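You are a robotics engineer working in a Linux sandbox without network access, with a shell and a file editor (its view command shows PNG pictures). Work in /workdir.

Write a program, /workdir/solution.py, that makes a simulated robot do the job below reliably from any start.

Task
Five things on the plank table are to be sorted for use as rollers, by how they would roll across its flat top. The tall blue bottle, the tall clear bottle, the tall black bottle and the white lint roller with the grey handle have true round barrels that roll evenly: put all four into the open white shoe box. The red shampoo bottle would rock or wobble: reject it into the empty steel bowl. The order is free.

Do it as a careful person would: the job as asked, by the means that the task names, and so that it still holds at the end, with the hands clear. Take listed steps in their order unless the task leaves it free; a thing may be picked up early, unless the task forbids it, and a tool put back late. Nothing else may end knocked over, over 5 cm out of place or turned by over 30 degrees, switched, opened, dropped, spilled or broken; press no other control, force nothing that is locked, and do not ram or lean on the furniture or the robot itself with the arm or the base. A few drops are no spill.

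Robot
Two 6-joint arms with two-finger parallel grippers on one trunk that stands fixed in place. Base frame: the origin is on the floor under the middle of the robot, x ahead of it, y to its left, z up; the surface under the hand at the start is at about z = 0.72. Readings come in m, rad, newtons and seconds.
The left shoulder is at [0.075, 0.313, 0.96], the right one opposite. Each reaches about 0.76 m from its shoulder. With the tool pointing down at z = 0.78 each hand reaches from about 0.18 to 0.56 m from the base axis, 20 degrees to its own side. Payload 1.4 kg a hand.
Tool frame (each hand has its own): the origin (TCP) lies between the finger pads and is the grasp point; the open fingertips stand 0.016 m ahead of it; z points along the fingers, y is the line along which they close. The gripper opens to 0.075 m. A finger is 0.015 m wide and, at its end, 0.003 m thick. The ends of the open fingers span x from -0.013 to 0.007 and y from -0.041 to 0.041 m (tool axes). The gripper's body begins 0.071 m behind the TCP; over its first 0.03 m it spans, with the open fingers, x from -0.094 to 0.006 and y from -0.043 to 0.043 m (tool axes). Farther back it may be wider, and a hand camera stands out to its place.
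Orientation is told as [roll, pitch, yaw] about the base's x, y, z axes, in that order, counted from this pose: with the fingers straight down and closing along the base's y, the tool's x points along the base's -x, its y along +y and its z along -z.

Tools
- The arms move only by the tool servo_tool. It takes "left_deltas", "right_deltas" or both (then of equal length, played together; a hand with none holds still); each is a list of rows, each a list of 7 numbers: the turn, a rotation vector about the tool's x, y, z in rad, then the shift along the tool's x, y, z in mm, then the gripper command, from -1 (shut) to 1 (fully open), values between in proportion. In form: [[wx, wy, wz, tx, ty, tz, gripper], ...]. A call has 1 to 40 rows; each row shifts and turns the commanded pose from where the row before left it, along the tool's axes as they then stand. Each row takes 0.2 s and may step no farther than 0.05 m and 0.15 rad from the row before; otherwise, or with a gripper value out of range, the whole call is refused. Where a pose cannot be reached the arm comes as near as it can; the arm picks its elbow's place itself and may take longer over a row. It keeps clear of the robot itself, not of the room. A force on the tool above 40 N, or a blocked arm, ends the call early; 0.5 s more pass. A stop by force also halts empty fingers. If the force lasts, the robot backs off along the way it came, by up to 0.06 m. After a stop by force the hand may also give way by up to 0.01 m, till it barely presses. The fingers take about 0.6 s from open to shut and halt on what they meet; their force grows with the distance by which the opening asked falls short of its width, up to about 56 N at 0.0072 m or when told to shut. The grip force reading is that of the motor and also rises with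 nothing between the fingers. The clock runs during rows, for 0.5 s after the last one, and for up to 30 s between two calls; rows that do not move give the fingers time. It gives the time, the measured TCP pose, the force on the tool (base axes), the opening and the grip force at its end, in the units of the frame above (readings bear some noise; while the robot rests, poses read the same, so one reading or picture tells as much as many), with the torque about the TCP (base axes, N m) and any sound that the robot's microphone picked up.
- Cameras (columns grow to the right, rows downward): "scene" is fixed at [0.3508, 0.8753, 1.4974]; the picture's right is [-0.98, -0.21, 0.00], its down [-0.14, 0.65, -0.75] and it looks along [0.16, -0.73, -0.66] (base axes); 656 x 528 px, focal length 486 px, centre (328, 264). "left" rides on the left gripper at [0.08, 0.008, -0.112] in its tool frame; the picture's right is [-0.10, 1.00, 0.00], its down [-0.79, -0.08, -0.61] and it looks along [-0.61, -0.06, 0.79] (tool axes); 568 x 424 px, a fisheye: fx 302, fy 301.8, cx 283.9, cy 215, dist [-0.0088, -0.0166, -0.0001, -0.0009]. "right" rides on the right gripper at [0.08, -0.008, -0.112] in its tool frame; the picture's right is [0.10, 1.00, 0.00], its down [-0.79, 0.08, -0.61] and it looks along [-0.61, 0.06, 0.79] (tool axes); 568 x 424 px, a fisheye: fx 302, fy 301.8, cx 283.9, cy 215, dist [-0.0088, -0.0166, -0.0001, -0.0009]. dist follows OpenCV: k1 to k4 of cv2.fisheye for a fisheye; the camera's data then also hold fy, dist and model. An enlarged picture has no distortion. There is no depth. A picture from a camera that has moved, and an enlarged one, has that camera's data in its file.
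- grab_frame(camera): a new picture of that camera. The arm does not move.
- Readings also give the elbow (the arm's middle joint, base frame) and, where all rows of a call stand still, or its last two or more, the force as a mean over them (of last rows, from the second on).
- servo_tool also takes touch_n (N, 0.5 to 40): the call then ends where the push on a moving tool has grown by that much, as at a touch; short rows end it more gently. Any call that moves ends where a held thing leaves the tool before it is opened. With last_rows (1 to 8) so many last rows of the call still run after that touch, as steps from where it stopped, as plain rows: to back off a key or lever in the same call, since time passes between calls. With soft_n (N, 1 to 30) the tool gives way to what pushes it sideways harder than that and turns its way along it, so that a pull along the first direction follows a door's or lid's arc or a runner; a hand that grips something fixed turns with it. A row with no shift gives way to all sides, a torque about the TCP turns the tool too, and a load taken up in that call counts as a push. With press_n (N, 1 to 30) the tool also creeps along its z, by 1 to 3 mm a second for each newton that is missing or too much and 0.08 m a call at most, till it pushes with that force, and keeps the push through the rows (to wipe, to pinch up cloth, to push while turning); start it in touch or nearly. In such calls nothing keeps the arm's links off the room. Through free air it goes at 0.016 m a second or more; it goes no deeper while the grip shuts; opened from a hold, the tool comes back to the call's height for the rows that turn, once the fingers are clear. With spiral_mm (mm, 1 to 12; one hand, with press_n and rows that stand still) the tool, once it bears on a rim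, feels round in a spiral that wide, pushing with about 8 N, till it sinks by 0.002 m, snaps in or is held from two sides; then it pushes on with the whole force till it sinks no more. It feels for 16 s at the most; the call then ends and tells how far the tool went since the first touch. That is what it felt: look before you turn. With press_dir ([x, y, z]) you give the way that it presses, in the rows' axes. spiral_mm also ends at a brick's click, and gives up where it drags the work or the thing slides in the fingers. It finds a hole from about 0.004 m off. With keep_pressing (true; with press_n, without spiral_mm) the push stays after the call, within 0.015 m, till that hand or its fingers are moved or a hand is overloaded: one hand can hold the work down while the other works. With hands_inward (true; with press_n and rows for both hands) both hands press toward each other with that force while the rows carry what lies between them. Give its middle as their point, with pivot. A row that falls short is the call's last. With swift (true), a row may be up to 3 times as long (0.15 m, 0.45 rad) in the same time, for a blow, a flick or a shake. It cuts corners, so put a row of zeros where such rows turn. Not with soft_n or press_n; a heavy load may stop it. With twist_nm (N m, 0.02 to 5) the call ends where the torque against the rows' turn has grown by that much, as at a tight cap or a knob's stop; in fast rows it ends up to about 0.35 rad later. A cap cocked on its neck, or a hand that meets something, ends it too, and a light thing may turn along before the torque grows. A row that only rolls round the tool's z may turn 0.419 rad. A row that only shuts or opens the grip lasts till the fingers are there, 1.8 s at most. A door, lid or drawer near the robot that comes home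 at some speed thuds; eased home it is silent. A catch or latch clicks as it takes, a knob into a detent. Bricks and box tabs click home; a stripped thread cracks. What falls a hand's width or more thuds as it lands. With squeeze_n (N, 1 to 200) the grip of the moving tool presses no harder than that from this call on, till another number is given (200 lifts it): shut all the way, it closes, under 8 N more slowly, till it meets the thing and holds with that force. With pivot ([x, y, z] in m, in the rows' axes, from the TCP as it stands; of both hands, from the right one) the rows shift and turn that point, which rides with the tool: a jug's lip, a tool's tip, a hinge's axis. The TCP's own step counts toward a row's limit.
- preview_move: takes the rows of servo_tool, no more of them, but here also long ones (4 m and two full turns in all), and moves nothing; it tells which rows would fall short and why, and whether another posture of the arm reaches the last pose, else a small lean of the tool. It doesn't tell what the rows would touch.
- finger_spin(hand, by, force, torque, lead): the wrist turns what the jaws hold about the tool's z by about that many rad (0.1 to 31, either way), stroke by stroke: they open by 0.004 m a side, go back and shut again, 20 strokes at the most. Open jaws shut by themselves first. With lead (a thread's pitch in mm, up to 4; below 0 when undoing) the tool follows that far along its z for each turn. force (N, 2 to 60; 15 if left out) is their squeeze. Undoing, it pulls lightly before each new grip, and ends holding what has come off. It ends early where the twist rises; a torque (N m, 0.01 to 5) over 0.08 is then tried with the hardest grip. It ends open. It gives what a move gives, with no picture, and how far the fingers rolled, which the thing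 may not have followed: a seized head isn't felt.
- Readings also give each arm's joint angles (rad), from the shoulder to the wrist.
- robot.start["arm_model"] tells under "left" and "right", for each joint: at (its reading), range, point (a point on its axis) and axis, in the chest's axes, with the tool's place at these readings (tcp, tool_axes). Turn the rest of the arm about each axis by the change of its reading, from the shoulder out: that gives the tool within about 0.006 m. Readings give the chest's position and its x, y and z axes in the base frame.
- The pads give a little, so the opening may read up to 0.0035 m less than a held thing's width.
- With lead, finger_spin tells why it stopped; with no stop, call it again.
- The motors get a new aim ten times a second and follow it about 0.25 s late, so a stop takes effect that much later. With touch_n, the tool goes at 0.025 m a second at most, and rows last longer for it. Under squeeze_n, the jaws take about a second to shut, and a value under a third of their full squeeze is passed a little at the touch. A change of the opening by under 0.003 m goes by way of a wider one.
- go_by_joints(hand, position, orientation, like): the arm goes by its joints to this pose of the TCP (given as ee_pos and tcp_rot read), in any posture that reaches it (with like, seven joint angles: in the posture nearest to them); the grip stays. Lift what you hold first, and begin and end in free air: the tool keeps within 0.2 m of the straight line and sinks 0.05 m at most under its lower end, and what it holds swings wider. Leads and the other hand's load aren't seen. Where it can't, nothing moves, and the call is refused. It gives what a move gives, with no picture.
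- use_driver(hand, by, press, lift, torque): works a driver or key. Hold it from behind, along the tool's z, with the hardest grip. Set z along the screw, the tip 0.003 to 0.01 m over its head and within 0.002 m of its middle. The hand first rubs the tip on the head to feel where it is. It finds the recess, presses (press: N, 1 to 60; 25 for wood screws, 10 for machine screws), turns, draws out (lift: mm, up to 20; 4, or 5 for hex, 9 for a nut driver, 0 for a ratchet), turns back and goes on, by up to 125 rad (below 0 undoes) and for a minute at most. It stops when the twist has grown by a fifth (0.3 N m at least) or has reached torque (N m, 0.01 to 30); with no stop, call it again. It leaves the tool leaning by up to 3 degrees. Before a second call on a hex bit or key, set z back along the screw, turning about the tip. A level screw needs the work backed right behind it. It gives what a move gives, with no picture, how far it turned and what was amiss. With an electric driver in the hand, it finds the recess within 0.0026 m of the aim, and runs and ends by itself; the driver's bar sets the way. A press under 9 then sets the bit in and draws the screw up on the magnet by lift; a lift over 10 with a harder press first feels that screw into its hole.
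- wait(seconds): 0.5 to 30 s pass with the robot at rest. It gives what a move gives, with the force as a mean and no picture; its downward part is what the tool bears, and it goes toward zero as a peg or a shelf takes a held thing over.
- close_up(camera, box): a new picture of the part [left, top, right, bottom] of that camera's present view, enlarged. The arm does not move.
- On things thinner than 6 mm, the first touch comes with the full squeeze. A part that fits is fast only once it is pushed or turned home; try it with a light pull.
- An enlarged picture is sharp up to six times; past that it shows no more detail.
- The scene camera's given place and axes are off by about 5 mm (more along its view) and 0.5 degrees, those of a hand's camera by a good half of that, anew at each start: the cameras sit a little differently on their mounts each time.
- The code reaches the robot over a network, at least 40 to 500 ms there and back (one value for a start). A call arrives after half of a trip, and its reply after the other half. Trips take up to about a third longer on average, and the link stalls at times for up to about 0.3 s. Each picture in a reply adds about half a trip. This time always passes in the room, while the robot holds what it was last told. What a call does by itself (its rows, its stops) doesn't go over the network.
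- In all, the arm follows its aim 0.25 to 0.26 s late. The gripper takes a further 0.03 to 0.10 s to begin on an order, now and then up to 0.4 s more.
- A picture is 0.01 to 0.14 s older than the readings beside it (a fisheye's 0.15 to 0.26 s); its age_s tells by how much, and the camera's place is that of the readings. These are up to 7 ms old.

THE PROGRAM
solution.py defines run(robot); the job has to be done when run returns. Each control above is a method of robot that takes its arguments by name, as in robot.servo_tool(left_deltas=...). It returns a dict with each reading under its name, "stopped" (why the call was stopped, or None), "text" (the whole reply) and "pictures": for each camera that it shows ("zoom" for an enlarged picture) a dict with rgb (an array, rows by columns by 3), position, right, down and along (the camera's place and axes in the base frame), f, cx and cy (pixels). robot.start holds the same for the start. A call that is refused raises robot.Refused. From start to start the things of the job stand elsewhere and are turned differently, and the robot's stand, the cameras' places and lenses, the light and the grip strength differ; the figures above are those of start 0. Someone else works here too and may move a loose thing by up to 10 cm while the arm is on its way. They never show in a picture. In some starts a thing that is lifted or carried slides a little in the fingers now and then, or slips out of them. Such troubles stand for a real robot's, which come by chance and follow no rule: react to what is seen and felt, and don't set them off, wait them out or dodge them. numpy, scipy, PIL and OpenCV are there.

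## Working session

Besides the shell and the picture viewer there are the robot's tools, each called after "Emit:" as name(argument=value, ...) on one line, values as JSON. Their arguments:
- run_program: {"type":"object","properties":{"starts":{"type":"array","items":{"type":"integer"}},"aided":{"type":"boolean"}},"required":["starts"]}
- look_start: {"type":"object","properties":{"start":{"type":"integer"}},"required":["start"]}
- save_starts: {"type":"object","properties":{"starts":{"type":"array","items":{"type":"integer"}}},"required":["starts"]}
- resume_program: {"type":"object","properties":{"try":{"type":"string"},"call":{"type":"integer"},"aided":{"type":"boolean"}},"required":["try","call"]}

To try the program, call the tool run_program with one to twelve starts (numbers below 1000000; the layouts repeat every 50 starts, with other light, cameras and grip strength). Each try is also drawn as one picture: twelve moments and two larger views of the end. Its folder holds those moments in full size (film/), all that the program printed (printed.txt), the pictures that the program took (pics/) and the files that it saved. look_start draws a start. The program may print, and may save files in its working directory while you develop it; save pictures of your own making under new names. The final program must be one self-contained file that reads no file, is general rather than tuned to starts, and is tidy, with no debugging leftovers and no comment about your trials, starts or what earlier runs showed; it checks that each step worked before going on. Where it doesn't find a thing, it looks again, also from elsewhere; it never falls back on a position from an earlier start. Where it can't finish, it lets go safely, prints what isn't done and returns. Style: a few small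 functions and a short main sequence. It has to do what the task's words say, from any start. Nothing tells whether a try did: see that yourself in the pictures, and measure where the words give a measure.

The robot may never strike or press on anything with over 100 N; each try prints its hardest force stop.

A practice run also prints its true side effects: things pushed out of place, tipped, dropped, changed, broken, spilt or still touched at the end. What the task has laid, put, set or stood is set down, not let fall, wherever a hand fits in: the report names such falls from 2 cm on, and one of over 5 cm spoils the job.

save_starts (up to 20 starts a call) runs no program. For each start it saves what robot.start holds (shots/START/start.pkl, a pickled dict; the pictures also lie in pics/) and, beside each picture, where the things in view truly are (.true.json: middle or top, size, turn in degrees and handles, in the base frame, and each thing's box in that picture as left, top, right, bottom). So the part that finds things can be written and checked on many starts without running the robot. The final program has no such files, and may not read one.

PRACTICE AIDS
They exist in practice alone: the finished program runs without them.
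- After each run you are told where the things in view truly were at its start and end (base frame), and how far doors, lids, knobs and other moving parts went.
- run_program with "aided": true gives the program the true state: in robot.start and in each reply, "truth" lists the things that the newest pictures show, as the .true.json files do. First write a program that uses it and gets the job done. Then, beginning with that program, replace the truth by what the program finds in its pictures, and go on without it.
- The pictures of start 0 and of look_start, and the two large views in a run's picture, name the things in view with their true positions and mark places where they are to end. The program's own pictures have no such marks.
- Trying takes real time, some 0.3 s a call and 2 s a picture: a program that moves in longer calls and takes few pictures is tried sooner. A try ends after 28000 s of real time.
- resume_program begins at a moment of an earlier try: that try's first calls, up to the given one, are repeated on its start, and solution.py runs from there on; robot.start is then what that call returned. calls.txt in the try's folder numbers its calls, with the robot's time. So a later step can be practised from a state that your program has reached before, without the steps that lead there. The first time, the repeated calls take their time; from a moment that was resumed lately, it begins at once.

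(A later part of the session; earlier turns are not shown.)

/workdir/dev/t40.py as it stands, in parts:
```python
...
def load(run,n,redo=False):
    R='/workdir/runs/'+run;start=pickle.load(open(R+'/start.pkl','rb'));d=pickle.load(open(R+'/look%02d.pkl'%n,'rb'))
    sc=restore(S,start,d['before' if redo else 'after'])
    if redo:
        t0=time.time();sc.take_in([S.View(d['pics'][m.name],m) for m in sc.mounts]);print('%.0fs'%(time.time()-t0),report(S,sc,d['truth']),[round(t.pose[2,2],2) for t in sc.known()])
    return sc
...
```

Emit:
run_program(starts=[31,32,34,35,36])

```text
start 31: the program ran to its end; ended at 513 s after 230 calls; force stops 0; side effects: none; picture: runs/024_start31/film.png
truly, at the start (base frame, m): lint roller middle [0.568, 0.452, 0.746], turned 74.0 degrees; shoe box middle [0.662, 0.155, 0.778], turned 90.0 degrees; empty black bottle middle [0.52, 0.04, 0.829], turned 90.0 degrees; empty clear bottle middle [0.467, 0.133, 0.819], turned -61.0 degrees; empty blue bottle middle [0.45, 0.309, 0.839], turned -179.0 degrees; red shampoo bottle middle [0.507, -0.054, 0.794], turned 36.0 degrees; bright steel rinse bowl middle [0.502, -0.335, 0.748], turned 6.0 degrees; lid middle [0.507, -0.054, 0.863], turned 36.0 degrees; lid middle [0.45, 0.309, 0.953], turned -179.0 degrees; lid middle [0.52, 0.04, 0.933], turned 90.0 degrees; green basket middle [0.752, -0.194, 0.751], turned 93.0 degrees; lid middle [0.467, 0.133, 0.913], turned -61.0 degrees
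truly, at the end (base frame, m): lint roller middle [0.651, 0.241, 0.832], turned 151.0 degrees; shoe box middle [0.662, 0.155, 0.778], turned 90.0 degrees; empty black bottle middle [0.686, 0.179, 0.833], turned 104.0 degrees; empty clear bottle middle [0.683, 0.087, 0.823], turned -61.0 degrees; empty blue bottle middle [0.625, 0.043, 0.843], turned 156.0 degrees; red shampoo bottle middle [0.505, -0.336, 0.798], turned 11.0 degrees; bright steel rinse bowl middle [0.502, -0.335, 0.748], turned 6.0 degrees; lid middle [0.505, -0.336, 0.867], turned 11.0 degrees; lid middle [0.625, 0.043, 0.957], turned 156.0 degrees; lid middle [0.686, 0.179, 0.937], turned 104.0 degrees
truly, parts that move: clothes peg jaw turns from 0 (shut) to 15 (open) degrees: -0 at the start, -0 to -0 on the way, -0 at the end; clothes peg jaw turns from 0 (shut) to 15 (open) degrees: -0 at the start, -0 to -0 on the way, -0 at the end; clothes peg jaw turns from 0 (shut) to 15 (open) degrees: -0 at the start, -0 to -0 on the way, -0 at the end; clothes peg jaw turns from 0 (shut) to 15 (open) degrees: -0 at the start, -0 to -0 on the way, -0 at the end; clothes peg jaw turns from 0 (shut) to 15 (open) degrees: -0 at the start, -0 to -0 on the way, -0 at the end; clothes peg jaw turns from 0 (shut) to 15 (open) degrees: -0 at the start, -0 to -0 on the way, -0 at the end; glass case lid turns from 0 (shut) to 105 (open) degrees: -0 at the start, -0 to -0 on the way, -0 at the end; soap pump slides from 0 (shut) to 13 (open) mm: -0 at the start, -0 to -0 on the way, -0 at the end
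the clear bottle is not where it was
All five things are sorted.

start 32: the program ran to its end; ended at 466 s after 208 calls; force stops 0; side effects: none; picture: runs/024_start32/film.png
truly, at the start (base frame, m): lint roller middle [0.446, 0.301, 0.746], turned -98.0 degrees; shoe box middle [0.662, 0.055, 0.778], turned 90.0 degrees; empty black bottle middle [0.464, -0.064, 0.829], turned -32.0 degrees; empty clear bottle middle [0.52, 0.03, 0.819], turned 90.0 degrees; empty blue bottle middle [0.486, 0.12, 0.839], turned -41.0 degrees; red shampoo bottle middle [0.465, -0.179, 0.794], turned -99.0 degrees; bright steel rinse bowl middle [0.536, -0.356, 0.748], turned -75.0 degrees; lid middle [0.464, -0.064, 0.933], turned -32.0 degrees; lid middle [0.486, 0.12, 0.953], turned -41.0 degrees; lid middle [0.465, -0.179, 0.863], turned -99.0 degrees; lid middle [0.52, 0.03, 0.913], turned 90.0 degrees
truly, at the end (base frame, m): lint roller middle [0.652, 0.164, 0.832], turned 166.0 degrees; shoe box middle [0.662, 0.055, 0.778], turned 90.0 degrees; empty black bottle middle [0.655, -0.028, 0.833], turned -32.0 degrees; empty clear bottle middle [0.686, 0.119, 0.823], turned 39.0 degrees; empty blue bottle middle [0.661, 0.05, 0.843], turned -41.0 degrees; red shampoo bottle middle [0.538, -0.356, 0.798], turned -127.0 degrees; bright steel rinse bowl middle [0.536, -0.356, 0.748], turned -75.0 degrees; lid middle [0.538, -0.356, 0.867], turned -127.0 degrees
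truly, parts that move: clothes peg jaw turns from 0 (shut) to 15 (open) degrees: -0 at the start, -0 to -0 on the way, -0 at the end; clothes peg jaw turns from 0 (shut) to 15 (open) degrees: -0 at the start, -0 to -0 on the way, -0 at the end; clothes peg jaw turns from 0 (shut) to 15 (open) degrees: -0 at the start, -0 to -0 on the way, -0 at the end; glass case lid turns from 0 (shut) to 105 (open) degrees: -0 at the start, -0 to -0 on the way, -0 at the end; soap pump slides from 0 (shut) to 13 (open) mm: -0 at the start, -0 to -0 on the way, -0 at the end; drying time dial turns from -60 (shut) to 60 (open) degrees: -60 at the start, -60 to -60 on the way, -60 at the end; stain remover spray trigger turns from 0 (shut) to 20 (open) degrees: -0 at the start, -0 to -0 on the way, -0 at the end
the lint roller is not where it was
the clear bottle is not where it was
All five things are sorted.

start 34: the program ran to its end; ended at 439 s after 185 calls; force stops 0; side effects: none; picture: runs/024_start34/film.png
truly, at the start (base frame, m): lint roller middle [0.537, 0.372, 0.746], turned -44.0 degrees; shoe box middle [0.712, 0.105, 0.778], turned 90.0 degrees; empty black bottle middle [0.618, -0.109, 0.829], turned -72.0 degrees; empty clear bottle middle [0.525, 0.076, 0.819], turned -169.0 degrees; empty blue bottle middle [0.516, 0.214, 0.839], turned -43.0 degrees; red shampoo bottle middle [0.51, -0.129, 0.794], turned 92.0 degrees; bright steel rinse bowl middle [0.586, -0.416, 0.748], turned 171.0 degrees; lid middle [0.51, -0.129, 0.863], turned 92.0 degrees; lid middle [0.525, 0.076, 0.913], turned -170.0 degrees; lid middle [0.516, 0.214, 0.953], turned -43.0 degrees; lid middle [0.618, -0.109, 0.933], turned -72.0 degrees
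truly, at the end (base frame, m): lint roller middle [0.67, 0.189, 0.832], turned 165.0 degrees; shoe box middle [0.712, 0.105, 0.778], turned 90.0 degrees; empty black bottle middle [0.702, 0.125, 0.833], turned -33.0 degrees; empty clear bottle middle [0.703, 0.034, 0.823], turned -156.0 degrees; empty blue bottle middle [0.731, 0.21, 0.843], turned -43.0 degrees; red shampoo bottle middle [0.586, -0.414, 0.798], turned 53.0 degrees; bright steel rinse bowl middle [0.586, -0.416, 0.748], turned 171.0 degrees; lid middle [0.586, -0.414, 0.867], turned 53.0 degrees
truly, parts that move: clothes peg jaw turns from 0 (shut) to 15 (open) degrees: -0 at the start, -0 to -0 on the way, -0 at the end; clothes peg jaw turns from 0 (shut) to 15 (open) degrees: -0 at the start, -0 to -0 on the way, -0 at the end; clothes peg jaw turns from 0 (shut) to 15 (open) degrees: -0 at the start, -0 to -0 on the way, -0 at the end; clothes peg jaw turns from 0 (shut) to 15 (open) degrees: -0 at the start, -0 to -0 on the way, -0 at the end; power strip switch turns from -9 (shut) to 9 (open) degrees: 9 at the start, 9 to 9 on the way, 9 at the end; clothes peg jaw turns from 0 (shut) to 15 (open) degrees: -0 at the start, -0 to -0 on the way, -0 at the end; soap pump slides from 0 (shut) to 13 (open) mm: -0 at the start, -0 to -0 on the way, -0 at the end; glass case lid turns from 0 (shut) to 105 (open) degrees: -0 at the start, -0 to -0 on the way, -0 at the end
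All five things are sorted.

start 35: the program ran to its end; ended at 391 s after 218 calls; force stops 0; side effects: none; picture: runs/024_start35/film.png
truly, at the start (base frame, m): lint roller middle [0.594, 0.371, 0.746], turned 169.0 degrees; shoe box middle [0.712, 0.105, 0.778], turned 90.0 degrees; empty black bottle middle [0.513, -0.021, 0.829], turned 87.0 degrees; empty clear bottle middle [0.572, 0.055, 0.819], turned -87.0 degrees; empty blue bottle middle [0.53, 0.191, 0.839], turned 98.0 degrees; red shampoo bottle middle [0.555, -0.107, 0.794], turned 175.0 degrees; bright steel rinse bowl middle [0.566, -0.397, 0.748], turned -87.0 degrees; lid middle [0.513, -0.021, 0.933], turned 87.0 degrees; lid middle [0.555, -0.107, 0.863], turned 175.0 degrees; lid middle [0.572, 0.055, 0.913], turned -87.0 degrees; lid middle [0.53, 0.191, 0.953], turned 98.0 degrees
truly, at the end (base frame, m): lint roller middle [0.668, 0.191, 0.832], turned 164.0 degrees; shoe box middle [0.712, 0.105, 0.778], turned 90.0 degrees; empty black bottle middle [0.669, 0.016, 0.833], turned 100.0 degrees; empty clear bottle middle [0.704, 0.082, 0.823], turned -61.0 degrees; empty blue bottle middle [0.731, 0.166, 0.843], turned 98.0 degrees; red shampoo bottle middle [0.573, -0.397, 0.798], turned 124.0 degrees; bright steel rinse bowl middle [0.566, -0.397, 0.748], turned -87.0 degrees; lid middle [0.573, -0.397, 0.867], turned 124.0 degrees
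truly, parts that move: clothes peg jaw turns from 0 (shut) to 15 (open) degrees: -0 at the start, -0 to -0 on the way, -0 at the end; clothes peg jaw turns from 0 (shut) to 15 (open) degrees: -0 at the start, -0 to -0 on the way, -0 at the end; clothes peg jaw turns from 0 (shut) to 15 (open) degrees: -0 at the start, -0 to -0 on the way, -0 at the end; clothes peg jaw turns from 0 (shut) to 15 (open) degrees: -0 at the start, -0 to -0 on the way, -0 at the end; clothes peg jaw turns from 0 (shut) to 15 (open) degrees: -0 at the start, -0 to -0 on the way, -0 at the end; clothes peg jaw turns from 0 (shut) to 15 (open) degrees: -0 at the start, -0 to -0 on the way, -0 at the end; soap pump slides from 0 (shut) to 13 (open) mm: -0 at the start, -0 to -0 on the way, -0 at the end; glass case lid turns from 0 (shut) to 105 (open) degrees: -0 at the start, -0 to -0 on the way, -0 at the end
All five things are sorted.

start 36: the program ran to its end; ended at 467 s after 226 calls; force stops 0; side effects: none; picture: runs/024_start36/film.png
truly, at the start (base frame, m): lint roller middle [0.507, 0.437, 0.746], turned -125.0 degrees; shoe box middle [0.612, 0.105, 0.778], turned 90.0 degrees; empty black bottle middle [0.408, -0.02, 0.829], turned 97.0 degrees; empty clear bottle middle [0.413, 0.059, 0.819], turned 5.0 degrees; empty blue bottle middle [0.41, 0.191, 0.839], turned 108.0 degrees; red shampoo bottle middle [0.392, -0.119, 0.794], turned -89.0 degrees; bright steel rinse bowl middle [0.487, -0.319, 0.748], turned 120.0 degrees; lid middle [0.41, 0.191, 0.953], turned 108.0 degrees; lid middle [0.408, -0.02, 0.933], turned 97.0 degrees; lid middle [0.413, 0.059, 0.913], turned 5.0 degrees; lid middle [0.392, -0.119, 0.863], turned -89.0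 degrees
truly, at the end (base frame, m): lint roller middle [0.597, 0.189, 0.832], turned 112.0 degrees; shoe box middle [0.612, 0.105, 0.778], turned 90.0 degrees; empty black bottle middle [0.635, 0.126, 0.833], turned 136.0 degrees; empty clear bottle middle [0.634, 0.042, 0.823], turned 4.0 degrees; empty blue bottle middle [0.573, -0.006, 0.843], turned 95.0 degrees; red shampoo bottle middle [0.493, -0.32, 0.798], turned -113.0 degrees; bright steel rinse bowl middle [0.487, -0.319, 0.748], turned 120.0 degrees; lid middle [0.493, -0.32, 0.867], turned -113.0 degrees; lid middle [0.635, 0.126, 0.937], turned 136.0 degrees; lid middle [0.573, -0.006, 0.957], turned 95.0 degrees
truly, parts that move: clothes peg jaw turns from 0 (shut) to 15 (open) degrees: -0 at the start, -0 to -0 on the way, -0 at the end; clothes peg jaw turns from 0 (shut) to 15 (open) degrees: -0 at the start, -0 to -0 on the way, -0 at the end; clothes peg jaw turns from 0 (shut) to 15 (open) degrees: -0 at the start, -0 to -0 on the way, -0 at the end; clothes peg jaw turns from 0 (shut) to 15 (open) degrees: -0 at the start, -0 to -0 on the way, -0 at the end; clothes peg jaw turns from 0 (shut) to 15 (open) degrees: -0 at the start, -0 to -0 on the way, -0 at the end; clothes peg jaw turns from 0 (shut) to 15 (open) degrees: -0 at the start, -0 to -0 on the way, -0 at the end; glass case lid turns from 0 (shut) to 105 (open) degrees: -0 at the start, -0 to -0 on the way, -0 at the end; soap pump slides from 0 (shut) to 13 (open) mm: -0 at the start, -0 to -0 on the way, -0 at the end
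All five things are sorted.
```

View /workdir/runs/024_start31/film.png

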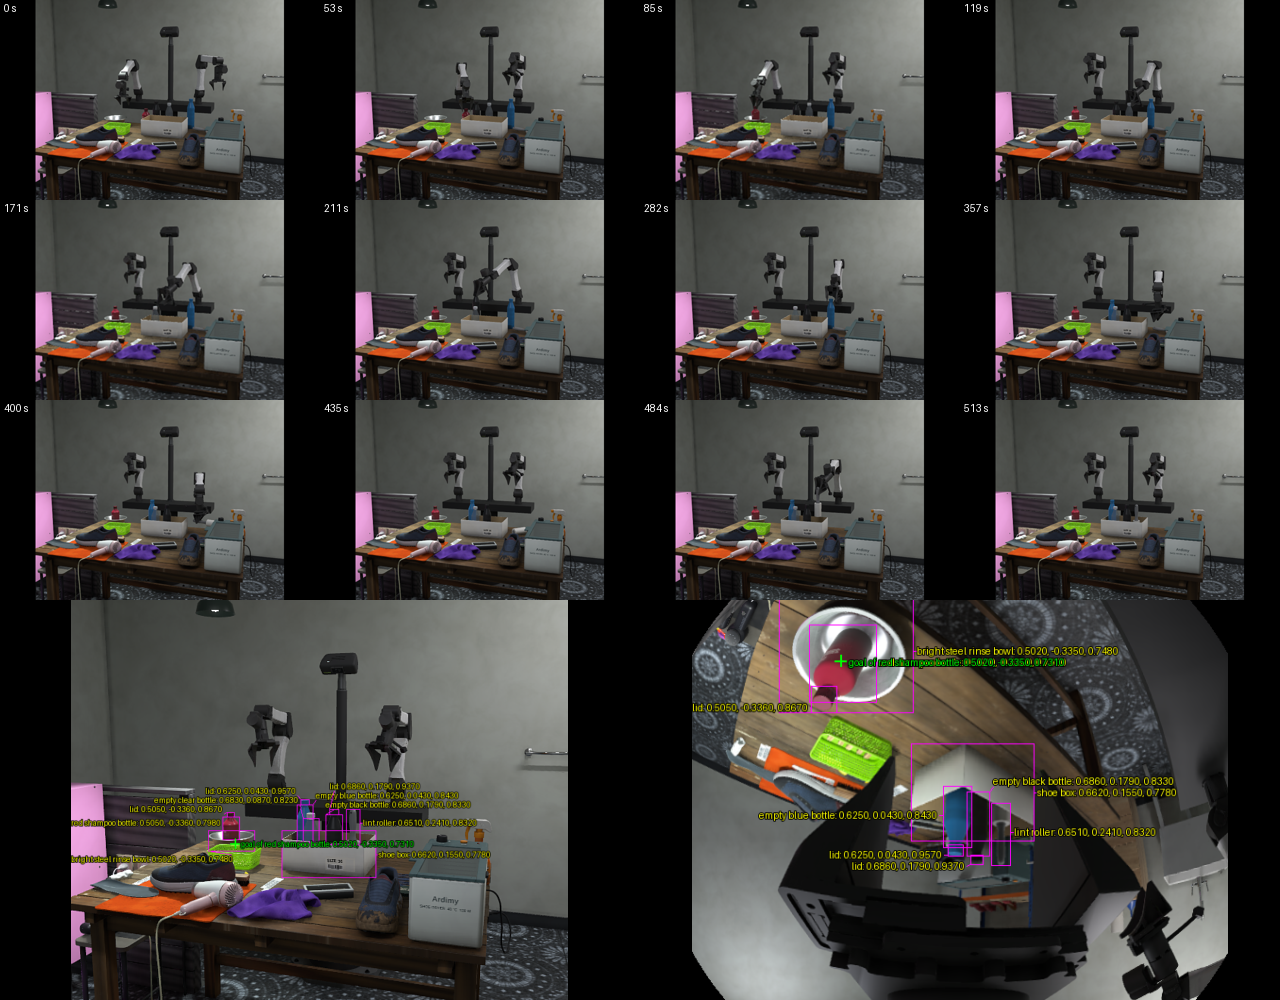

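View /workdir/runs/024_start36/film.png

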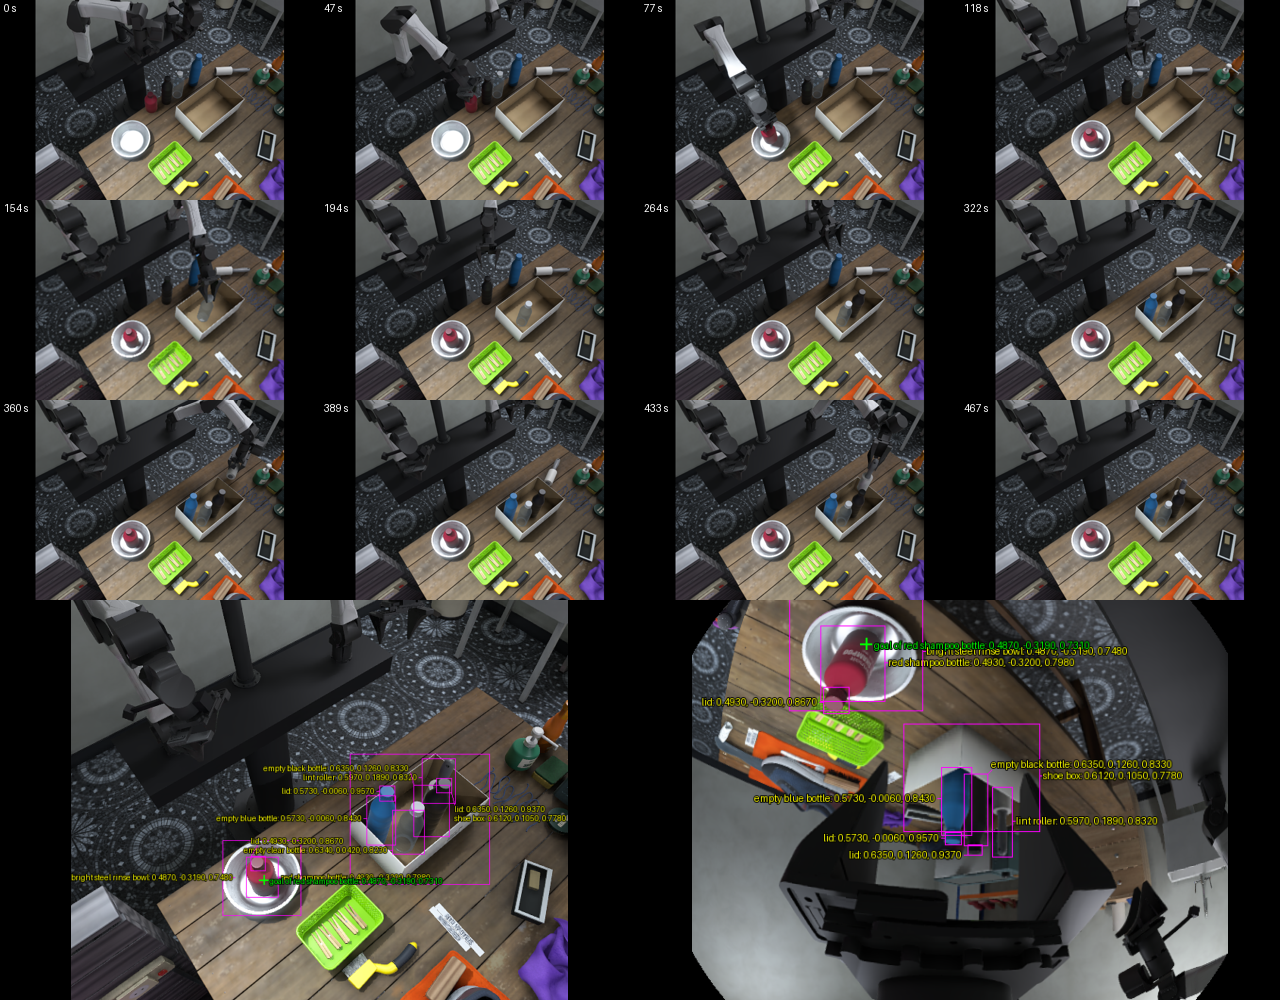

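```bash
ls /workdir/runs/024_start31 /workdir/runs/024_start31/film; mkdir -p /workdir/dev/old7; cp /workdir/dev/p[1-4].py /workdir/dev/old7/; cp /workdir/solution.py /workdir/dev/old7/solution_024.py
```

```text
/workdir/runs/024_start31:
calls.txt
film
film.png
pics
printed.txt
solution.py

/workdir/runs/024_start31/film:
00_0s.png
01_53s.png
02_85s.png
03_119s.png
04_171s.png
05_211s.png
06_282s.png
07_357s.png
08_400s.png
09_435s.png
10_484s.png
11_513s.png
```

Emit:
run_program(starts=[37,38,39,40,41])

```text
start 37: the program ran to its end; ended at 409 s after 227 calls; force stops 0; side effects: none; picture: runs/025_start37/film.png
truly, at the start (base frame, m): lint roller middle [0.517, 0.391, 0.746], turned 168.0 degrees; shoe box middle [0.662, 0.105, 0.778], turned 90.0 degrees; empty black bottle middle [0.492, 0.019, 0.829], turned -69.0 degrees; empty clear bottle middle [0.489, 0.103, 0.819], turned 95.0 degrees; empty blue bottle middle [0.498, 0.227, 0.839], turned 124.0 degrees; red shampoo bottle middle [0.505, -0.168, 0.794], turned 132.0 degrees; bright steel rinse bowl middle [0.554, -0.381, 0.748], turned 168.0 degrees; lid middle [0.492, 0.019, 0.933], turned -69.0 degrees; lid middle [0.505, -0.168, 0.863], turned 132.0 degrees; lid middle [0.489, 0.103, 0.913], turned 94.0 degrees; lid middle [0.498, 0.227, 0.953], turned 124.0 degrees
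truly, at the end (base frame, m): lint roller middle [0.616, 0.189, 0.832], turned 165.0 degrees; shoe box middle [0.662, 0.105, 0.778], turned 90.0 degrees; empty black bottle middle [0.653, 0.02, 0.833], turned -94.0 degrees; empty clear bottle middle [0.683, 0.1, 0.823], turned 108.0 degrees; empty blue bottle middle [0.687, 0.188, 0.843], turned 124.0 degrees; red shampoo bottle middle [0.556, -0.381, 0.798], turned 107.0 degrees; bright steel rinse bowl middle [0.554, -0.381, 0.748], turned 168.0 degrees; lid middle [0.556, -0.381, 0.867], turned 107.0 degrees; lid middle [0.687, 0.188, 0.957], turned 124.0 degrees
truly, parts that move: clothes peg jaw turns from 0 (shut) to 15 (open) degrees: -0 at the start, -0 to -0 on the way, -0 at the end; clothes peg jaw turns from 0 (shut) to 15 (open) degrees: -0 at the start, -0 to -0 on the way, -0 at the end; clothes peg jaw turns from 0 (shut) to 15 (open) degrees: -0 at the start, -0 to -0 on the way, -0 at the end; clothes peg jaw turns from 0 (shut) to 15 (open) degrees: -0 at the start, -0 to -0 on the way, -0 at the end; clothes peg jaw turns from 0 (shut) to 15 (open) degrees: -0 at the start, -0 to -0 on the way, -0 at the end; clothes peg jaw turns from 0 (shut) to 15 (open) degrees: -0 at the start, -0 to -0 on the way, -0 at the end; glass case lid turns from 0 (shut) to 105 (open) degrees: -0 at the start, -0 to -0 on the way, -0 at the end; soap pump slides from 0 (shut) to 13 (open) mm: -0 at the start, -0 to -0 on the way, -0 at the end
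All five things are sorted.

start 38: the program ran to its end; ended at 414 s after 217 calls; force stops 0; side effects: none; picture: runs/025_start38/film.png
truly, at the start (base frame, m): lint roller middle [0.471, 0.353, 0.746], turned -61.0 degrees; shoe box middle [0.662, 0.055, 0.778], turned 90.0 degrees; empty black bottle middle [0.473, -0.06, 0.829], turned 167.0 degrees; empty clear bottle middle [0.483, 0.034, 0.819], turned 35.0 degrees; empty blue bottle middle [0.451, 0.144, 0.839], turned 122.0 degrees; red shampoo bottle middle [0.527, -0.184, 0.794], turned -148.0 degrees; bright steel rinse bowl middle [0.517, -0.367, 0.748], turned -2.0 degrees; lid middle [0.451, 0.144, 0.953], turned 122.0 degrees; lid middle [0.473, -0.06, 0.933], turned 166.0 degrees; lid middle [0.483, 0.034, 0.913], turned 35.0 degrees; lid middle [0.527, -0.184, 0.863], turned -148.0 degrees
truly, at the end (base frame, m): lint roller middle [0.62, 0.141, 0.832], turned 170.0 degrees; shoe box middle [0.662, 0.055, 0.778], turned 90.0 degrees; empty black bottle middle [0.651, 0.075, 0.833], turned 167.0 degrees; empty clear bottle middle [0.656, -0.028, 0.823], turned 74.0 degrees; empty blue bottle middle [0.711, 0.136, 0.843], turned 96.0 degrees; red shampoo bottle middle [0.52, -0.366, 0.798], turned -170.0 degrees; bright steel rinse bowl middle [0.517, -0.367, 0.748], turned -2.0 degrees; lid middle [0.52, -0.366, 0.867], turned -170.0 degrees; lid middle [0.651, 0.075, 0.937], turned 167.0 degrees
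truly, parts that move: clothes peg jaw turns from 0 (shut) to 15 (open) degrees: -0 at the start, -0 to -0 on the way, -0 at the end; clothes peg jaw turns from 0 (shut) to 15 (open) degrees: -0 at the start, -0 to -0 on the way, -0 at the end; clothes peg jaw turns from 0 (shut) to 15 (open) degrees: -0 at the start, -0 to -0 on the way, -0 at the end; clothes peg jaw turns from 0 (shut) to 15 (open) degrees: -0 at the start, -0 to -0 on the way, -0 at the end; clothes peg jaw turns from 0 (shut) to 15 (open) degrees: -0 at the start, -0 to -0 on the way, -0 at the end; clothes peg jaw turns from 0 (shut) to 15 (open) degrees: -0 at the start, -0 to -0 on the way, -0 at the end; glass case lid turns from 0 (shut) to 105 (open) degrees: -0 at the start, -0 to -0 on the way, -0 at the end; soap pump slides from 0 (shut) to 13 (open) mm: -0 at the start, -0 to -0 on the way, -0 at the end
the right hand has lost its load
All five things are sorted.

start 39: the program ran to its end; ended at 418 s after 194 calls; force stops 0; side effects: none; picture: runs/025_start39/film.png
truly, at the start (base frame, m): lint roller middle [0.436, 0.403, 0.746], turned -78.0 degrees; shoe box middle [0.612, 0.105, 0.778], turned 90.0 degrees; empty black bottle middle [0.4, -0.005, 0.829], turned -139.0 degrees; empty clear bottle middle [0.432, 0.126, 0.819], turned 87.0 degrees; empty blue bottle middle [0.414, 0.23, 0.839], turned -180.0 degrees; red shampoo bottle middle [0.396, -0.152, 0.794], turned -178.0 degrees; bright steel rinse bowl middle [0.45, -0.33, 0.748], turned -98.0 degrees; lid middle [0.4, -0.005, 0.933], turned -139.0 degrees; lid middle [0.414, 0.23, 0.953], turned -180.0 degrees; lid middle [0.432, 0.126, 0.913], turned 87.0 degrees; lid middle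 [0.396, -0.152, 0.863], turned -178.0 degrees
truly, at the end (base frame, m): lint roller middle [0.567, 0.191, 0.832], turned 164.0 degrees; shoe box middle [0.612, 0.105, 0.778], turned 90.0 degrees; empty black bottle middle [0.634, 0.169, 0.833], turned -139.0 degrees; empty clear bottle middle [0.632, 0.019, 0.823], turned 61.0 degrees; empty blue bottle middle [0.577, 0.064, 0.843], turned 163.0 degrees; red shampoo bottle middle [0.454, -0.329, 0.798], turned 159.0 degrees; bright steel rinse bowl middle [0.45, -0.33, 0.748], turned -99.0 degrees; lid middle [0.454, -0.329, 0.867], turned 159.0 degrees; lid middle [0.577, 0.064, 0.957], turned 163.0 degrees; lid middle [0.634, 0.169, 0.937], turned -139.0 degrees
truly, parts that move: clothes peg jaw turns from 0 (shut) to 15 (open) degrees: -0 at the start, -0 to -0 on the way, -0 at the end; clothes peg jaw turns from 0 (shut) to 15 (open) degrees: -0 at the start, -0 to -0 on the way, -0 at the end; clothes peg jaw turns from 0 (shut) to 15 (open) degrees: -0 at the start, -0 to -0 on the way, -0 at the end; clothes peg jaw turns from 0 (shut) to 15 (open) degrees: -0 at the start, -0 to -0 on the way, -0 at the end; clothes peg jaw turns from 0 (shut) to 15 (open) degrees: -0 at the start, -0 to -0 on the way, -0 at the end; glass case lid turns from 0 (shut) to 105 (open) degrees: -0 at the start, -0 to -0 on the way, -0 at the end; drying time dial turns from -60 (shut) to 60 (open) degrees: -60 at the start, -60 to -60 on the way, -60 at the end; stain remover spray trigger turns from 0 (shut) to 20 (open) degrees: -0 at the start, -0 to -0 on the way, -0 at the end
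All five things are sorted.

start 40: the program ran to its end; ended at 581 s after 241 calls; force stops 0; side effects: none; picture: runs/025_start40/film.png
truly, at the start (base frame, m): lint roller middle [0.562, 0.269, 0.746], turned 179.0 degrees; shoe box middle [0.662, 0.055, 0.778], turned 90.0 degrees; empty black bottle middle [0.465, -0.074, 0.829], turned 145.0 degrees; empty clear bottle middle [0.446, 0.024, 0.819], turned 52.0 degrees; empty blue bottle middle [0.492, 0.127, 0.839], turned 168.0 degrees; red shampoo bottle middle [0.516, -0.192, 0.794], turned -130.0 degrees; bright steel rinse bowl middle [0.531, -0.42, 0.748], turned 141.0 degrees; lid middle [0.465, -0.074, 0.933], turned 145.0 degrees; lid middle [0.446, 0.024, 0.913], turned 52.0 degrees; lid middle [0.516, -0.192, 0.863], turned -130.0 degrees; lid middle [0.492, 0.127, 0.953], turned 168.0 degrees
truly, at the end (base frame, m): lint roller middle [0.631, 0.157, 0.832], turned 163.0 degrees; shoe box middle [0.669, 0.05, 0.778], turned 88.0 degrees; empty black bottle middle [0.661, -0.031, 0.833], turned 143.0 degrees; empty clear bottle middle [0.689, 0.136, 0.823], turned 63.0 degrees; empty blue bottle middle [0.687, 0.047, 0.843], turned 165.0 degrees; red shampoo bottle middle [0.535, -0.42, 0.798], turned -154.0 degrees; bright steel rinse bowl middle [0.531, -0.42, 0.748], turned 141.0 degrees; lid middle [0.535, -0.42, 0.867], turned -154.0 degrees
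truly, parts that move: clothes peg jaw turns from 0 (shut) to 15 (open) degrees: -0 at the start, -0 to -0 on the way, -0 at the end; clothes peg jaw turns from 0 (shut) to 15 (open) degrees: -0 at the start, -0 to -0 on the way, -0 at the end; clothes peg jaw turns from 0 (shut) to 15 (open) degrees: -0 at the start, -0 to -0 on the way, -0 at the end; clothes peg jaw turns from 0 (shut) to 15 (open) degrees: -0 at the start, -0 to -0 on the way, -0 at the end; glass case lid turns from 0 (shut) to 105 (open) degrees: -0 at the start, -0 to -0 on the way, -0 at the end; soap pump slides from 0 (shut) to 13 (open) mm: -0 at the start, -0 to -0 on the way, -0 at the end; drying time dial turns from -60 (shut) to 60 (open) degrees: -60 at the start, -60 to -60 on the way, -60 at the end; stain remover spray trigger turns from 0 (shut) to 20 (open) degrees: -0 at the start, -0 to -0 on the way, -0 at the end
All five things are sorted.

start 41: the program ran to its end; ended at 503 s after 250 calls; force stops 0; side effects: none; picture: runs/025_start41/film.png
truly, at the start (base frame, m): lint roller middle [0.529, 0.371, 0.746], turned 154.0 degrees; shoe box middle [0.662, 0.105, 0.778], turned 90.0 degrees; empty black bottle middle [0.455, -0.049, 0.829], turned -24.0 degrees; empty clear bottle middle [0.44, 0.115, 0.819], turned 19.0 degrees; empty blue bottle middle [0.46, 0.217, 0.839], turned 142.0 degrees; red shampoo bottle middle [0.463, -0.156, 0.794], turned 105.0 degrees; bright steel rinse bowl middle [0.502, -0.335, 0.748], turned -17.0 degrees; lid middle [0.463, -0.156, 0.863], turned 105.0 degrees; lid middle [0.455, -0.049, 0.933], turned -24.0 degrees; lid middle [0.46, 0.217, 0.953], turned 142.0 degrees; green basket middle [0.752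, -0.244, 0.751], turned 93.0 degrees; clothes peg jaw middle [0.755, -0.277, 0.729], turned to -0.0 degrees (shut 0.0, open 15.0); clothes peg middle [0.751, -0.27, 0.729], turned -177.0 degrees; clothes peg jaw middle [0.758, -0.304, 0.729], turned to -0.0 degrees (shut 0.0, open 15.0); clothes peg middle [0.754, -0.297, 0.729], turned 176.0 degrees; clothes peg jaw middle [0.758, -0.25, 0.729], turned to -0.0 degrees (shut 0.0, open 15.0)
truly, at the end (base frame, m): lint roller middle [0.622, 0.214, 0.832], turned 121.0 degrees; shoe box middle [0.662, 0.105, 0.778], turned 90.0 degrees; empty black bottle middle [0.656, 0.103, 0.833], turned 1.0 degrees; empty clear bottle middle [0.655, 0.019, 0.823], turned 6.0 degrees; empty blue bottle middle [0.683, 0.19, 0.843], turned 104.0 degrees; red shampoo bottle middle [0.504, -0.348, 0.798], turned 79.0 degrees; bright steel rinse bowl middle [0.502, -0.335, 0.748], turned -17.0 degrees; lid middle [0.504, -0.348, 0.867], turned 79.0 degrees; lid middle [0.683, 0.19, 0.957], turned 104.0 degrees; lid middle [0.656, 0.103, 0.937], turned 1.0 degrees
truly, parts that move: clothes peg jaw turns from 0 (shut) to 15 (open) degrees: -0 at the start, -0 to -0 on the way, -0 at the end; clothes peg jaw turns from 0 (shut) to 15 (open) degrees: -0 at the start, -0 to -0 on the way, -0 at the end; clothes peg jaw turns from 0 (shut) to 15 (open) degrees: -0 at the start, -0 to -0 on the way, -0 at the end; clothes peg jaw turns from 0 (shut) to 15 (open) degrees: -0 at the start, -0 to -0 on the way, -0 at the end; clothes peg jaw turns from 0 (shut) to 15 (open) degrees: -0 at the start, -0 to -0 on the way, -0 at the end; clothes peg jaw turns from 0 (shut) to 15 (open) degrees: -0 at the start, -0 to -0 on the way, -0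 at the end; glass case lid turns from 0 (shut) to 105 (open) degrees: -0 at the start, -0 to -0 on the way, -0 at the end; soap pump slides from 0 (shut) to 13 (open) mm: -0 at the start, -0 to -0 on the way, -0 at the end
the right hand has lost its load
the lint roller is not where it was
All five things are sorted.
```

View /workdir/runs/025_start40/film.png

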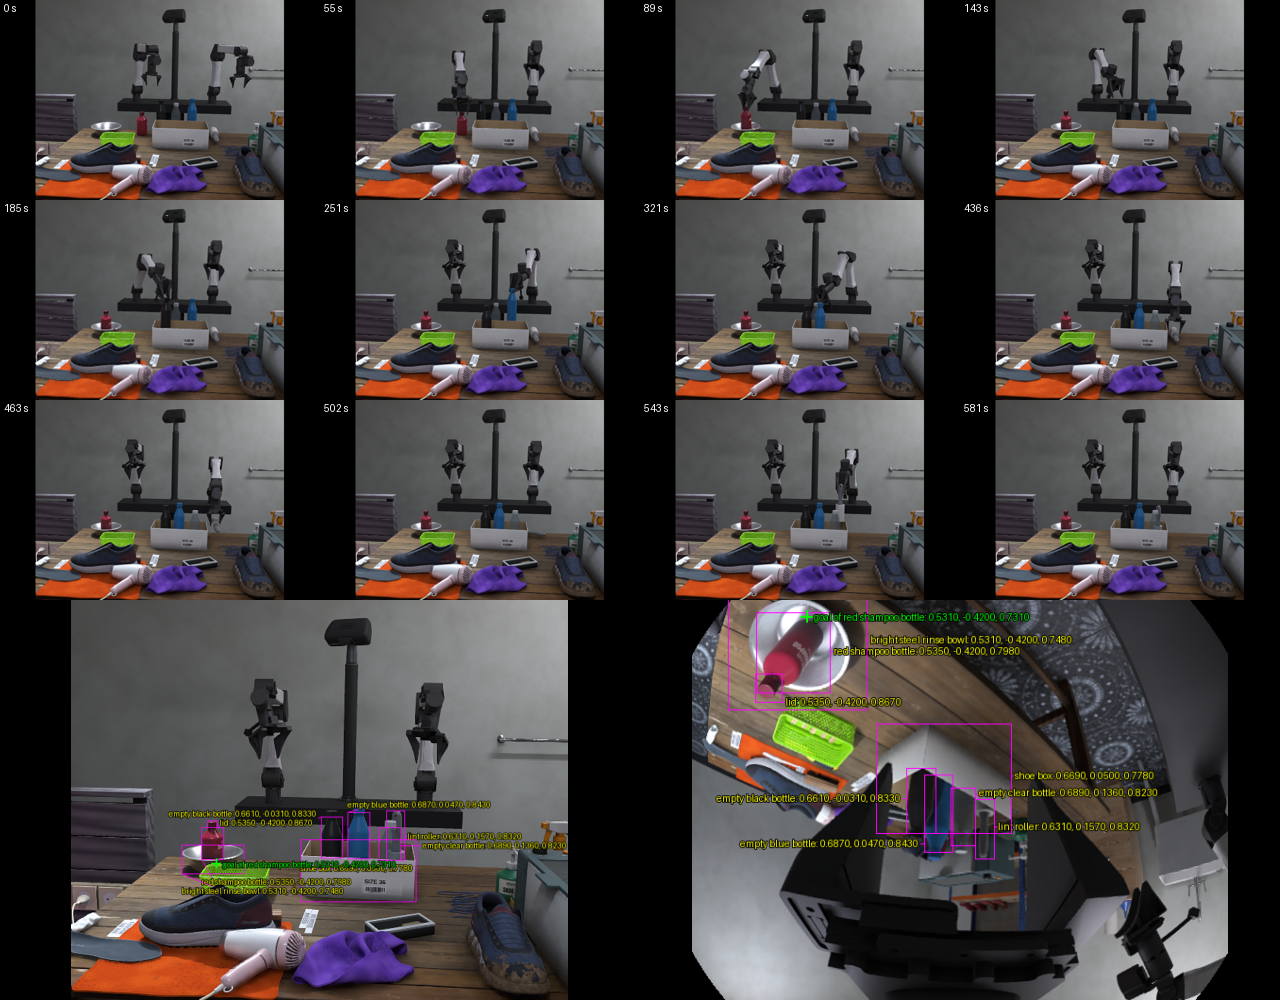

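View /workdir/runs/025_start41/film.png

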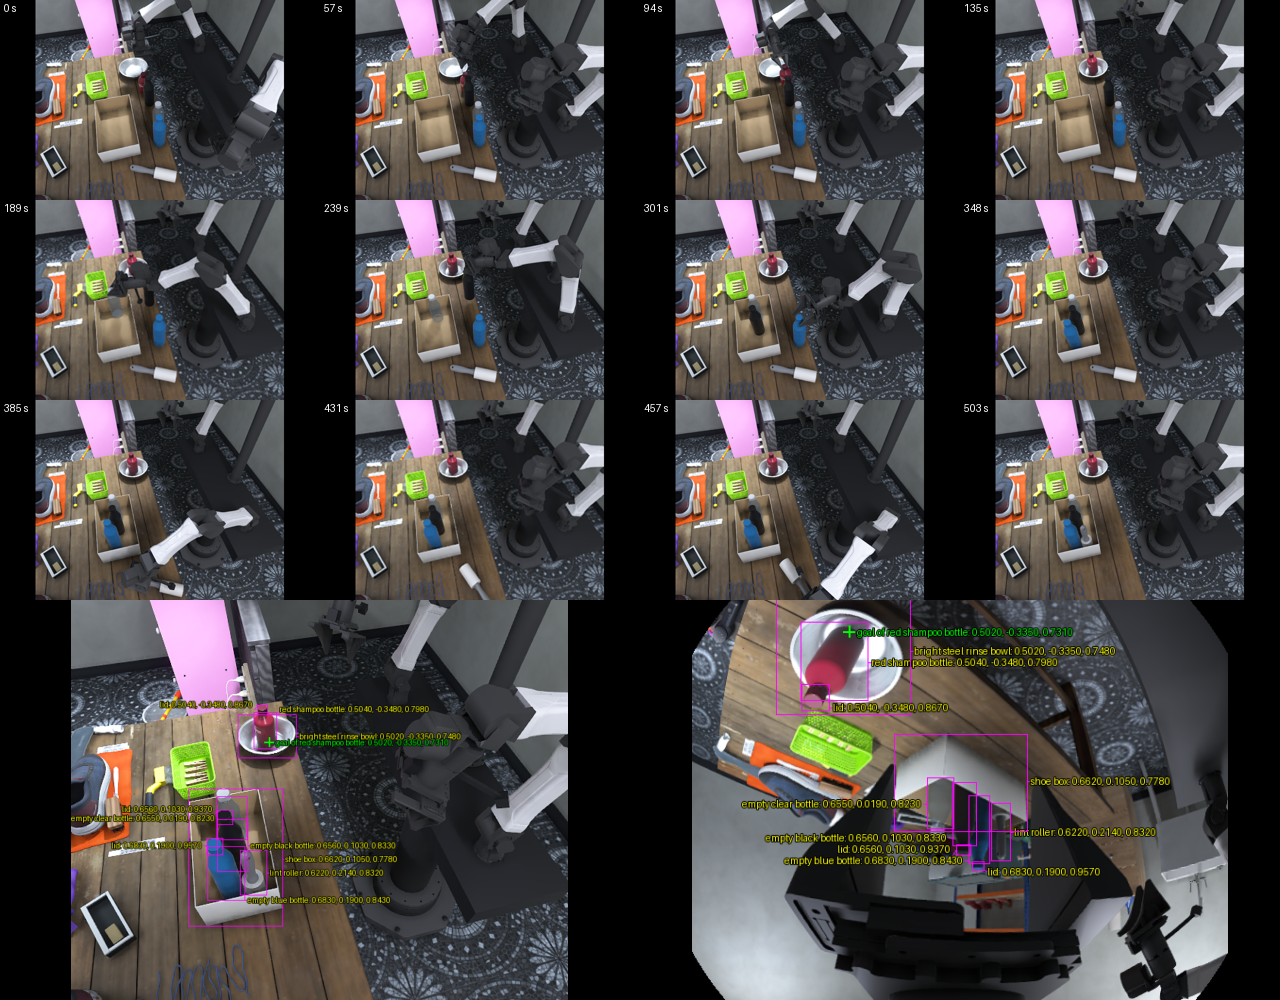

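View /workdir/runs/025_start38/film.png

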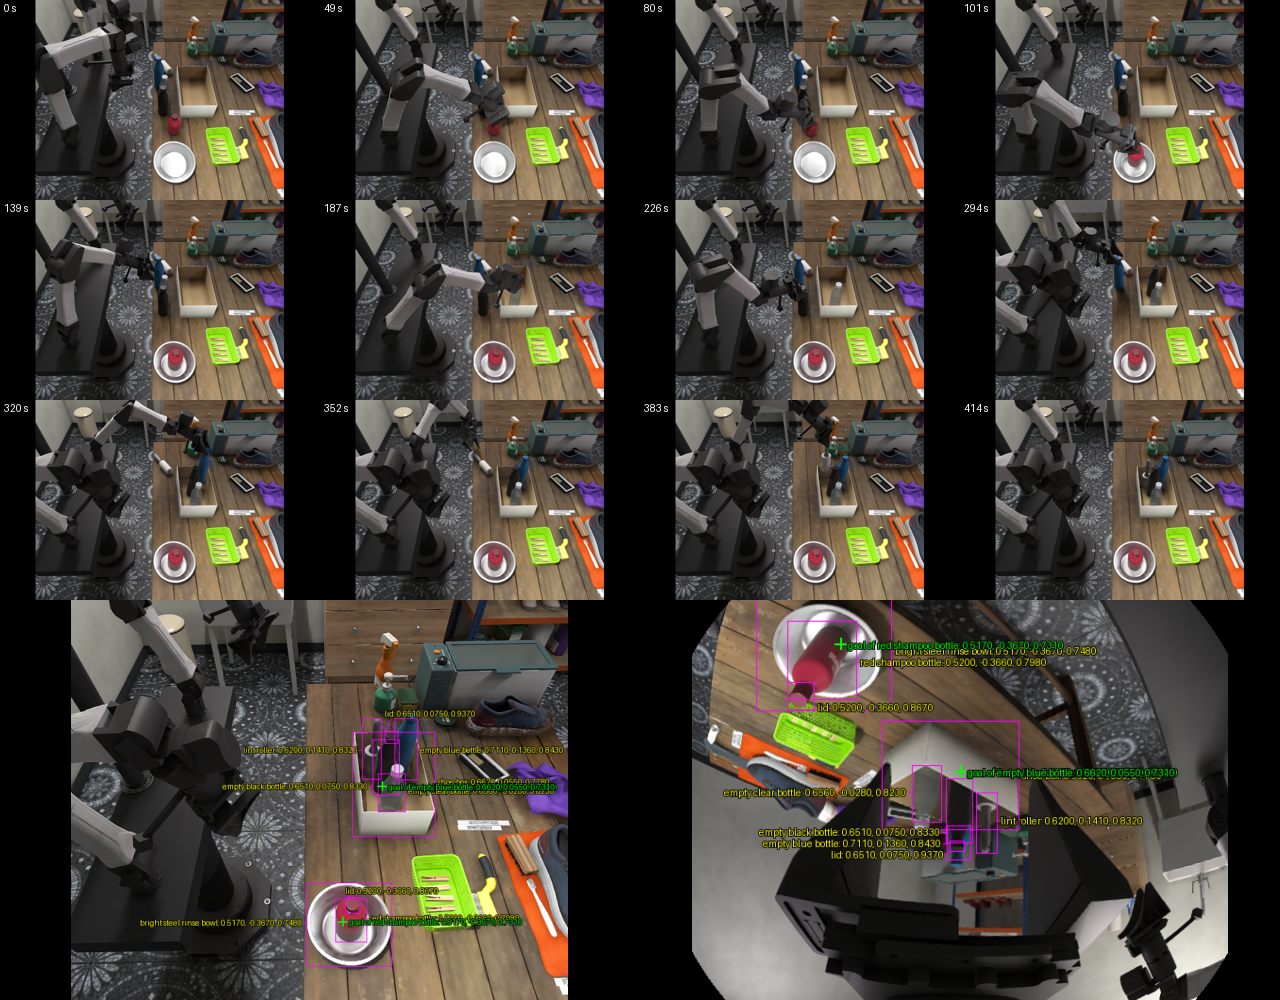

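```bash
cd /workdir/runs/025_start40; cut -c1-150 calls.txt | sed -n 120,241p; ls pics | head -5; ls pics | wc -l
```

```text
120 316.5 s servo_tool
121 318.3 s servo_tool
122 320.3 s servo_tool
123 320.8 s grab_frame
124 321.6 s grab_frame
125 322.5 s grab_frame
126 326.0 s servo_tool
127 327.9 s servo_tool
128 328.4 s grab_frame
129 329.3 s grab_frame
130 330.1 s grab_frame
131 341.0 s servo_tool
132 341.4 s grab_frame
133 342.3 s grab_frame
134 343.1 s grab_frame
135 347.9 s servo_tool
136 354.9 s servo_tool
137 355.4 s grab_frame
138 356.3 s grab_frame
139 357.1 s grab_frame
140 362.6 s servo_tool
141 364.4 s servo_tool
142 365.9 s servo_tool
143 367.9 s servo_tool
144 373.5 s servo_tool
145 373.9 s grab_frame
146 374.8 s grab_frame
147 375.7 s grab_frame
148 382.4 s servo_tool
149 385.6 s servo_tool
150 386.1 s grab_frame
151 387.0 s grab_frame
152 387.8 s grab_frame
153 393.2 s servo_tool
154 396.3 s servo_tool
155 400.5 s servo_tool
156 406.2 s servo_tool
157 406.6 s grab_frame
158 407.5 s grab_frame
159 408.3 s grab_frame
160 412.9 s servo_tool
161 417.6 s servo_tool
162 423.9 s servo_tool
163 424.4 s grab_frame
164 425.2 s grab_frame
165 426.1 s grab_frame
166 429.6 s servo_tool
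167 431.4 s servo_tool
168 433.2 s servo_tool
169 435.1 s servo_tool
170 435.6 s grab_frame
171 436.5 s grab_frame
172 437.3 s grab_frame
173 441.1 s servo_tool
174 443.1 s servo_tool
175 443.6 s grab_frame
176 444.4 s grab_frame
177 445.2 s grab_frame
178 452.6 s servo_tool
179 454.6 s servo_tool
180 455.1 s grab_frame
181 455.9 s grab_frame
182 456.8 s grab_frame
183 460.1 s servo_tool
184 462.1 s servo_tool
185 462.6 s grab_frame
186 463.4 s grab_frame
187 464.3 s grab_frame
188 470.9 s servo_tool
189 471.4 s grab_frame
190 472.2 s grab_frame
191 473.1 s grab_frame
192 477.3 s servo_tool
193 477.8 s grab_frame
194 478.6 s grab_frame
195 479.5 s grab_frame
196 484.3 s servo_tool
197 486.1 s servo_tool
198 487.8 s servo_tool
199 489.6 s servo_tool
200 491.4 s servo_tool
201 493.4 s servo_tool
202 495.6 s servo_tool
203 501.4 s servo_tool
204 501.9 s grab_frame
205 502.7 s grab_frame
206 503.6 s grab_frame
207 512.3 s servo_tool
208 512.7 s grab_frame
209 513.6 s grab_frame
210 514.4 s grab_frame
211 518.2 s servo_tool
212 520.0 s servo_tool
213 521.7 s servo_tool
214 523.7 s servo_tool
215 524.2 s grab_frame
216 525.0 s grab_frame
217 525.9 s grab_frame
218 529.5 s servo_tool
219 531.4 s servo_tool
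220 531.9 s grab_frame
221 532.8 s grab_frame
222 533.6 s grab_frame
223 542.8 s servo_tool
224 543.3 s grab_frame
225 544.2 s grab_frame
226 545.0 s grab_frame
227 553.6 s servo_tool
228 554.0 s grab_frame
229 554.9 s grab_frame
230 555.8 s grab_frame
231 561.9 s servo_tool
232 563.7 s servo_tool
233 565.5 s servo_tool
234 567.3 s servo_tool
235 569.0 s servo_tool
236 570.6 s servo_tool
237 572.6 s servo_tool
238 578.4 s servo_tool
239 578.9 s grab_frame
240 579.7 s grab_frame
241 580.6 s grab_frame
000_left.json
000_left.png
000_right.json
000_right.png
000_scene.json
252
```

```bash
cd /workdir/runs/025_start40; ls pics | grep scene.png | tr '\n' ' '; python3 - <<'E'
import glob,numpy as np,cv2,json
from PIL import Image
fs=sorted(glob.glob('pics/*scene.png'))
j=json.load(open(fs[0][:-3]+'json'));print(j)
def px(p):
    d=np.array(p)-j['position'];return int(j['cx']+j['f']*d@j['right']/(d@j['along'])),int(j['cy']+j['f']*d@j['down']/(d@j['along']))
u,v=px([.662,.15,.78]);print(u,v)
sel=[f for f in fs if 140<int(f.split('/')[1][:3])<210]
ims=[]
for f in sel:
    im=np.array(Image.open(f).convert('RGB'))
    c=im[max(v-70,0):v+70,max(u-90,0):u+70]
    c=cv2.resize(c,(320,280),interpolation=cv2.INTER_CUBIC);cv2.putText(c,f[5:8],(5,20),0,.7,(255,255,0),2);ims.append(c)
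while len(ims)%4: ims.append(0*ims[0])
Image.fromarray(np.vstack([np.hstack(ims[i:i+4]) for i in range(0,len(ims),4)])).save('/workdir/dev/m1.png')
E
```

```text
000_scene.png 004_scene.png 009_scene.png 018_scene.png 024_scene.png 029_scene.png 034_scene.png 050_scene.png 055_scene.png 063_scene.png 068_scene.png 073_scene.png 079_scene.png 094_scene.png 099_scene.png 106_scene.png 111_scene.png 115_scene.png 120_scene.png 131_scene.png 135_scene.png 142_scene.png 147_scene.png 151_scene.png 156_scene.png 164_scene.png 169_scene.png 176_scene.png 182_scene.png 189_scene.png 194_scene.png 199_scene.png 204_scene.png 208_scene.png 212_scene.png 223_scene.png 227_scene.png 234_scene.png 239_scene.png 243_scene.png 247_scene.png 258_scene.png {'position': [2.2145, 0.0511, 1.2484], 'right': [-0.0809, 0.9967, 0.0], 'down': [0.1766, 0.0143, -0.9842], 'along': [-0.981, -0.0796, -0.1771], 'f': 725.3, 'cx': 328.0, 'cy': 264.0, 'age_s': 0.1}
429 349
```

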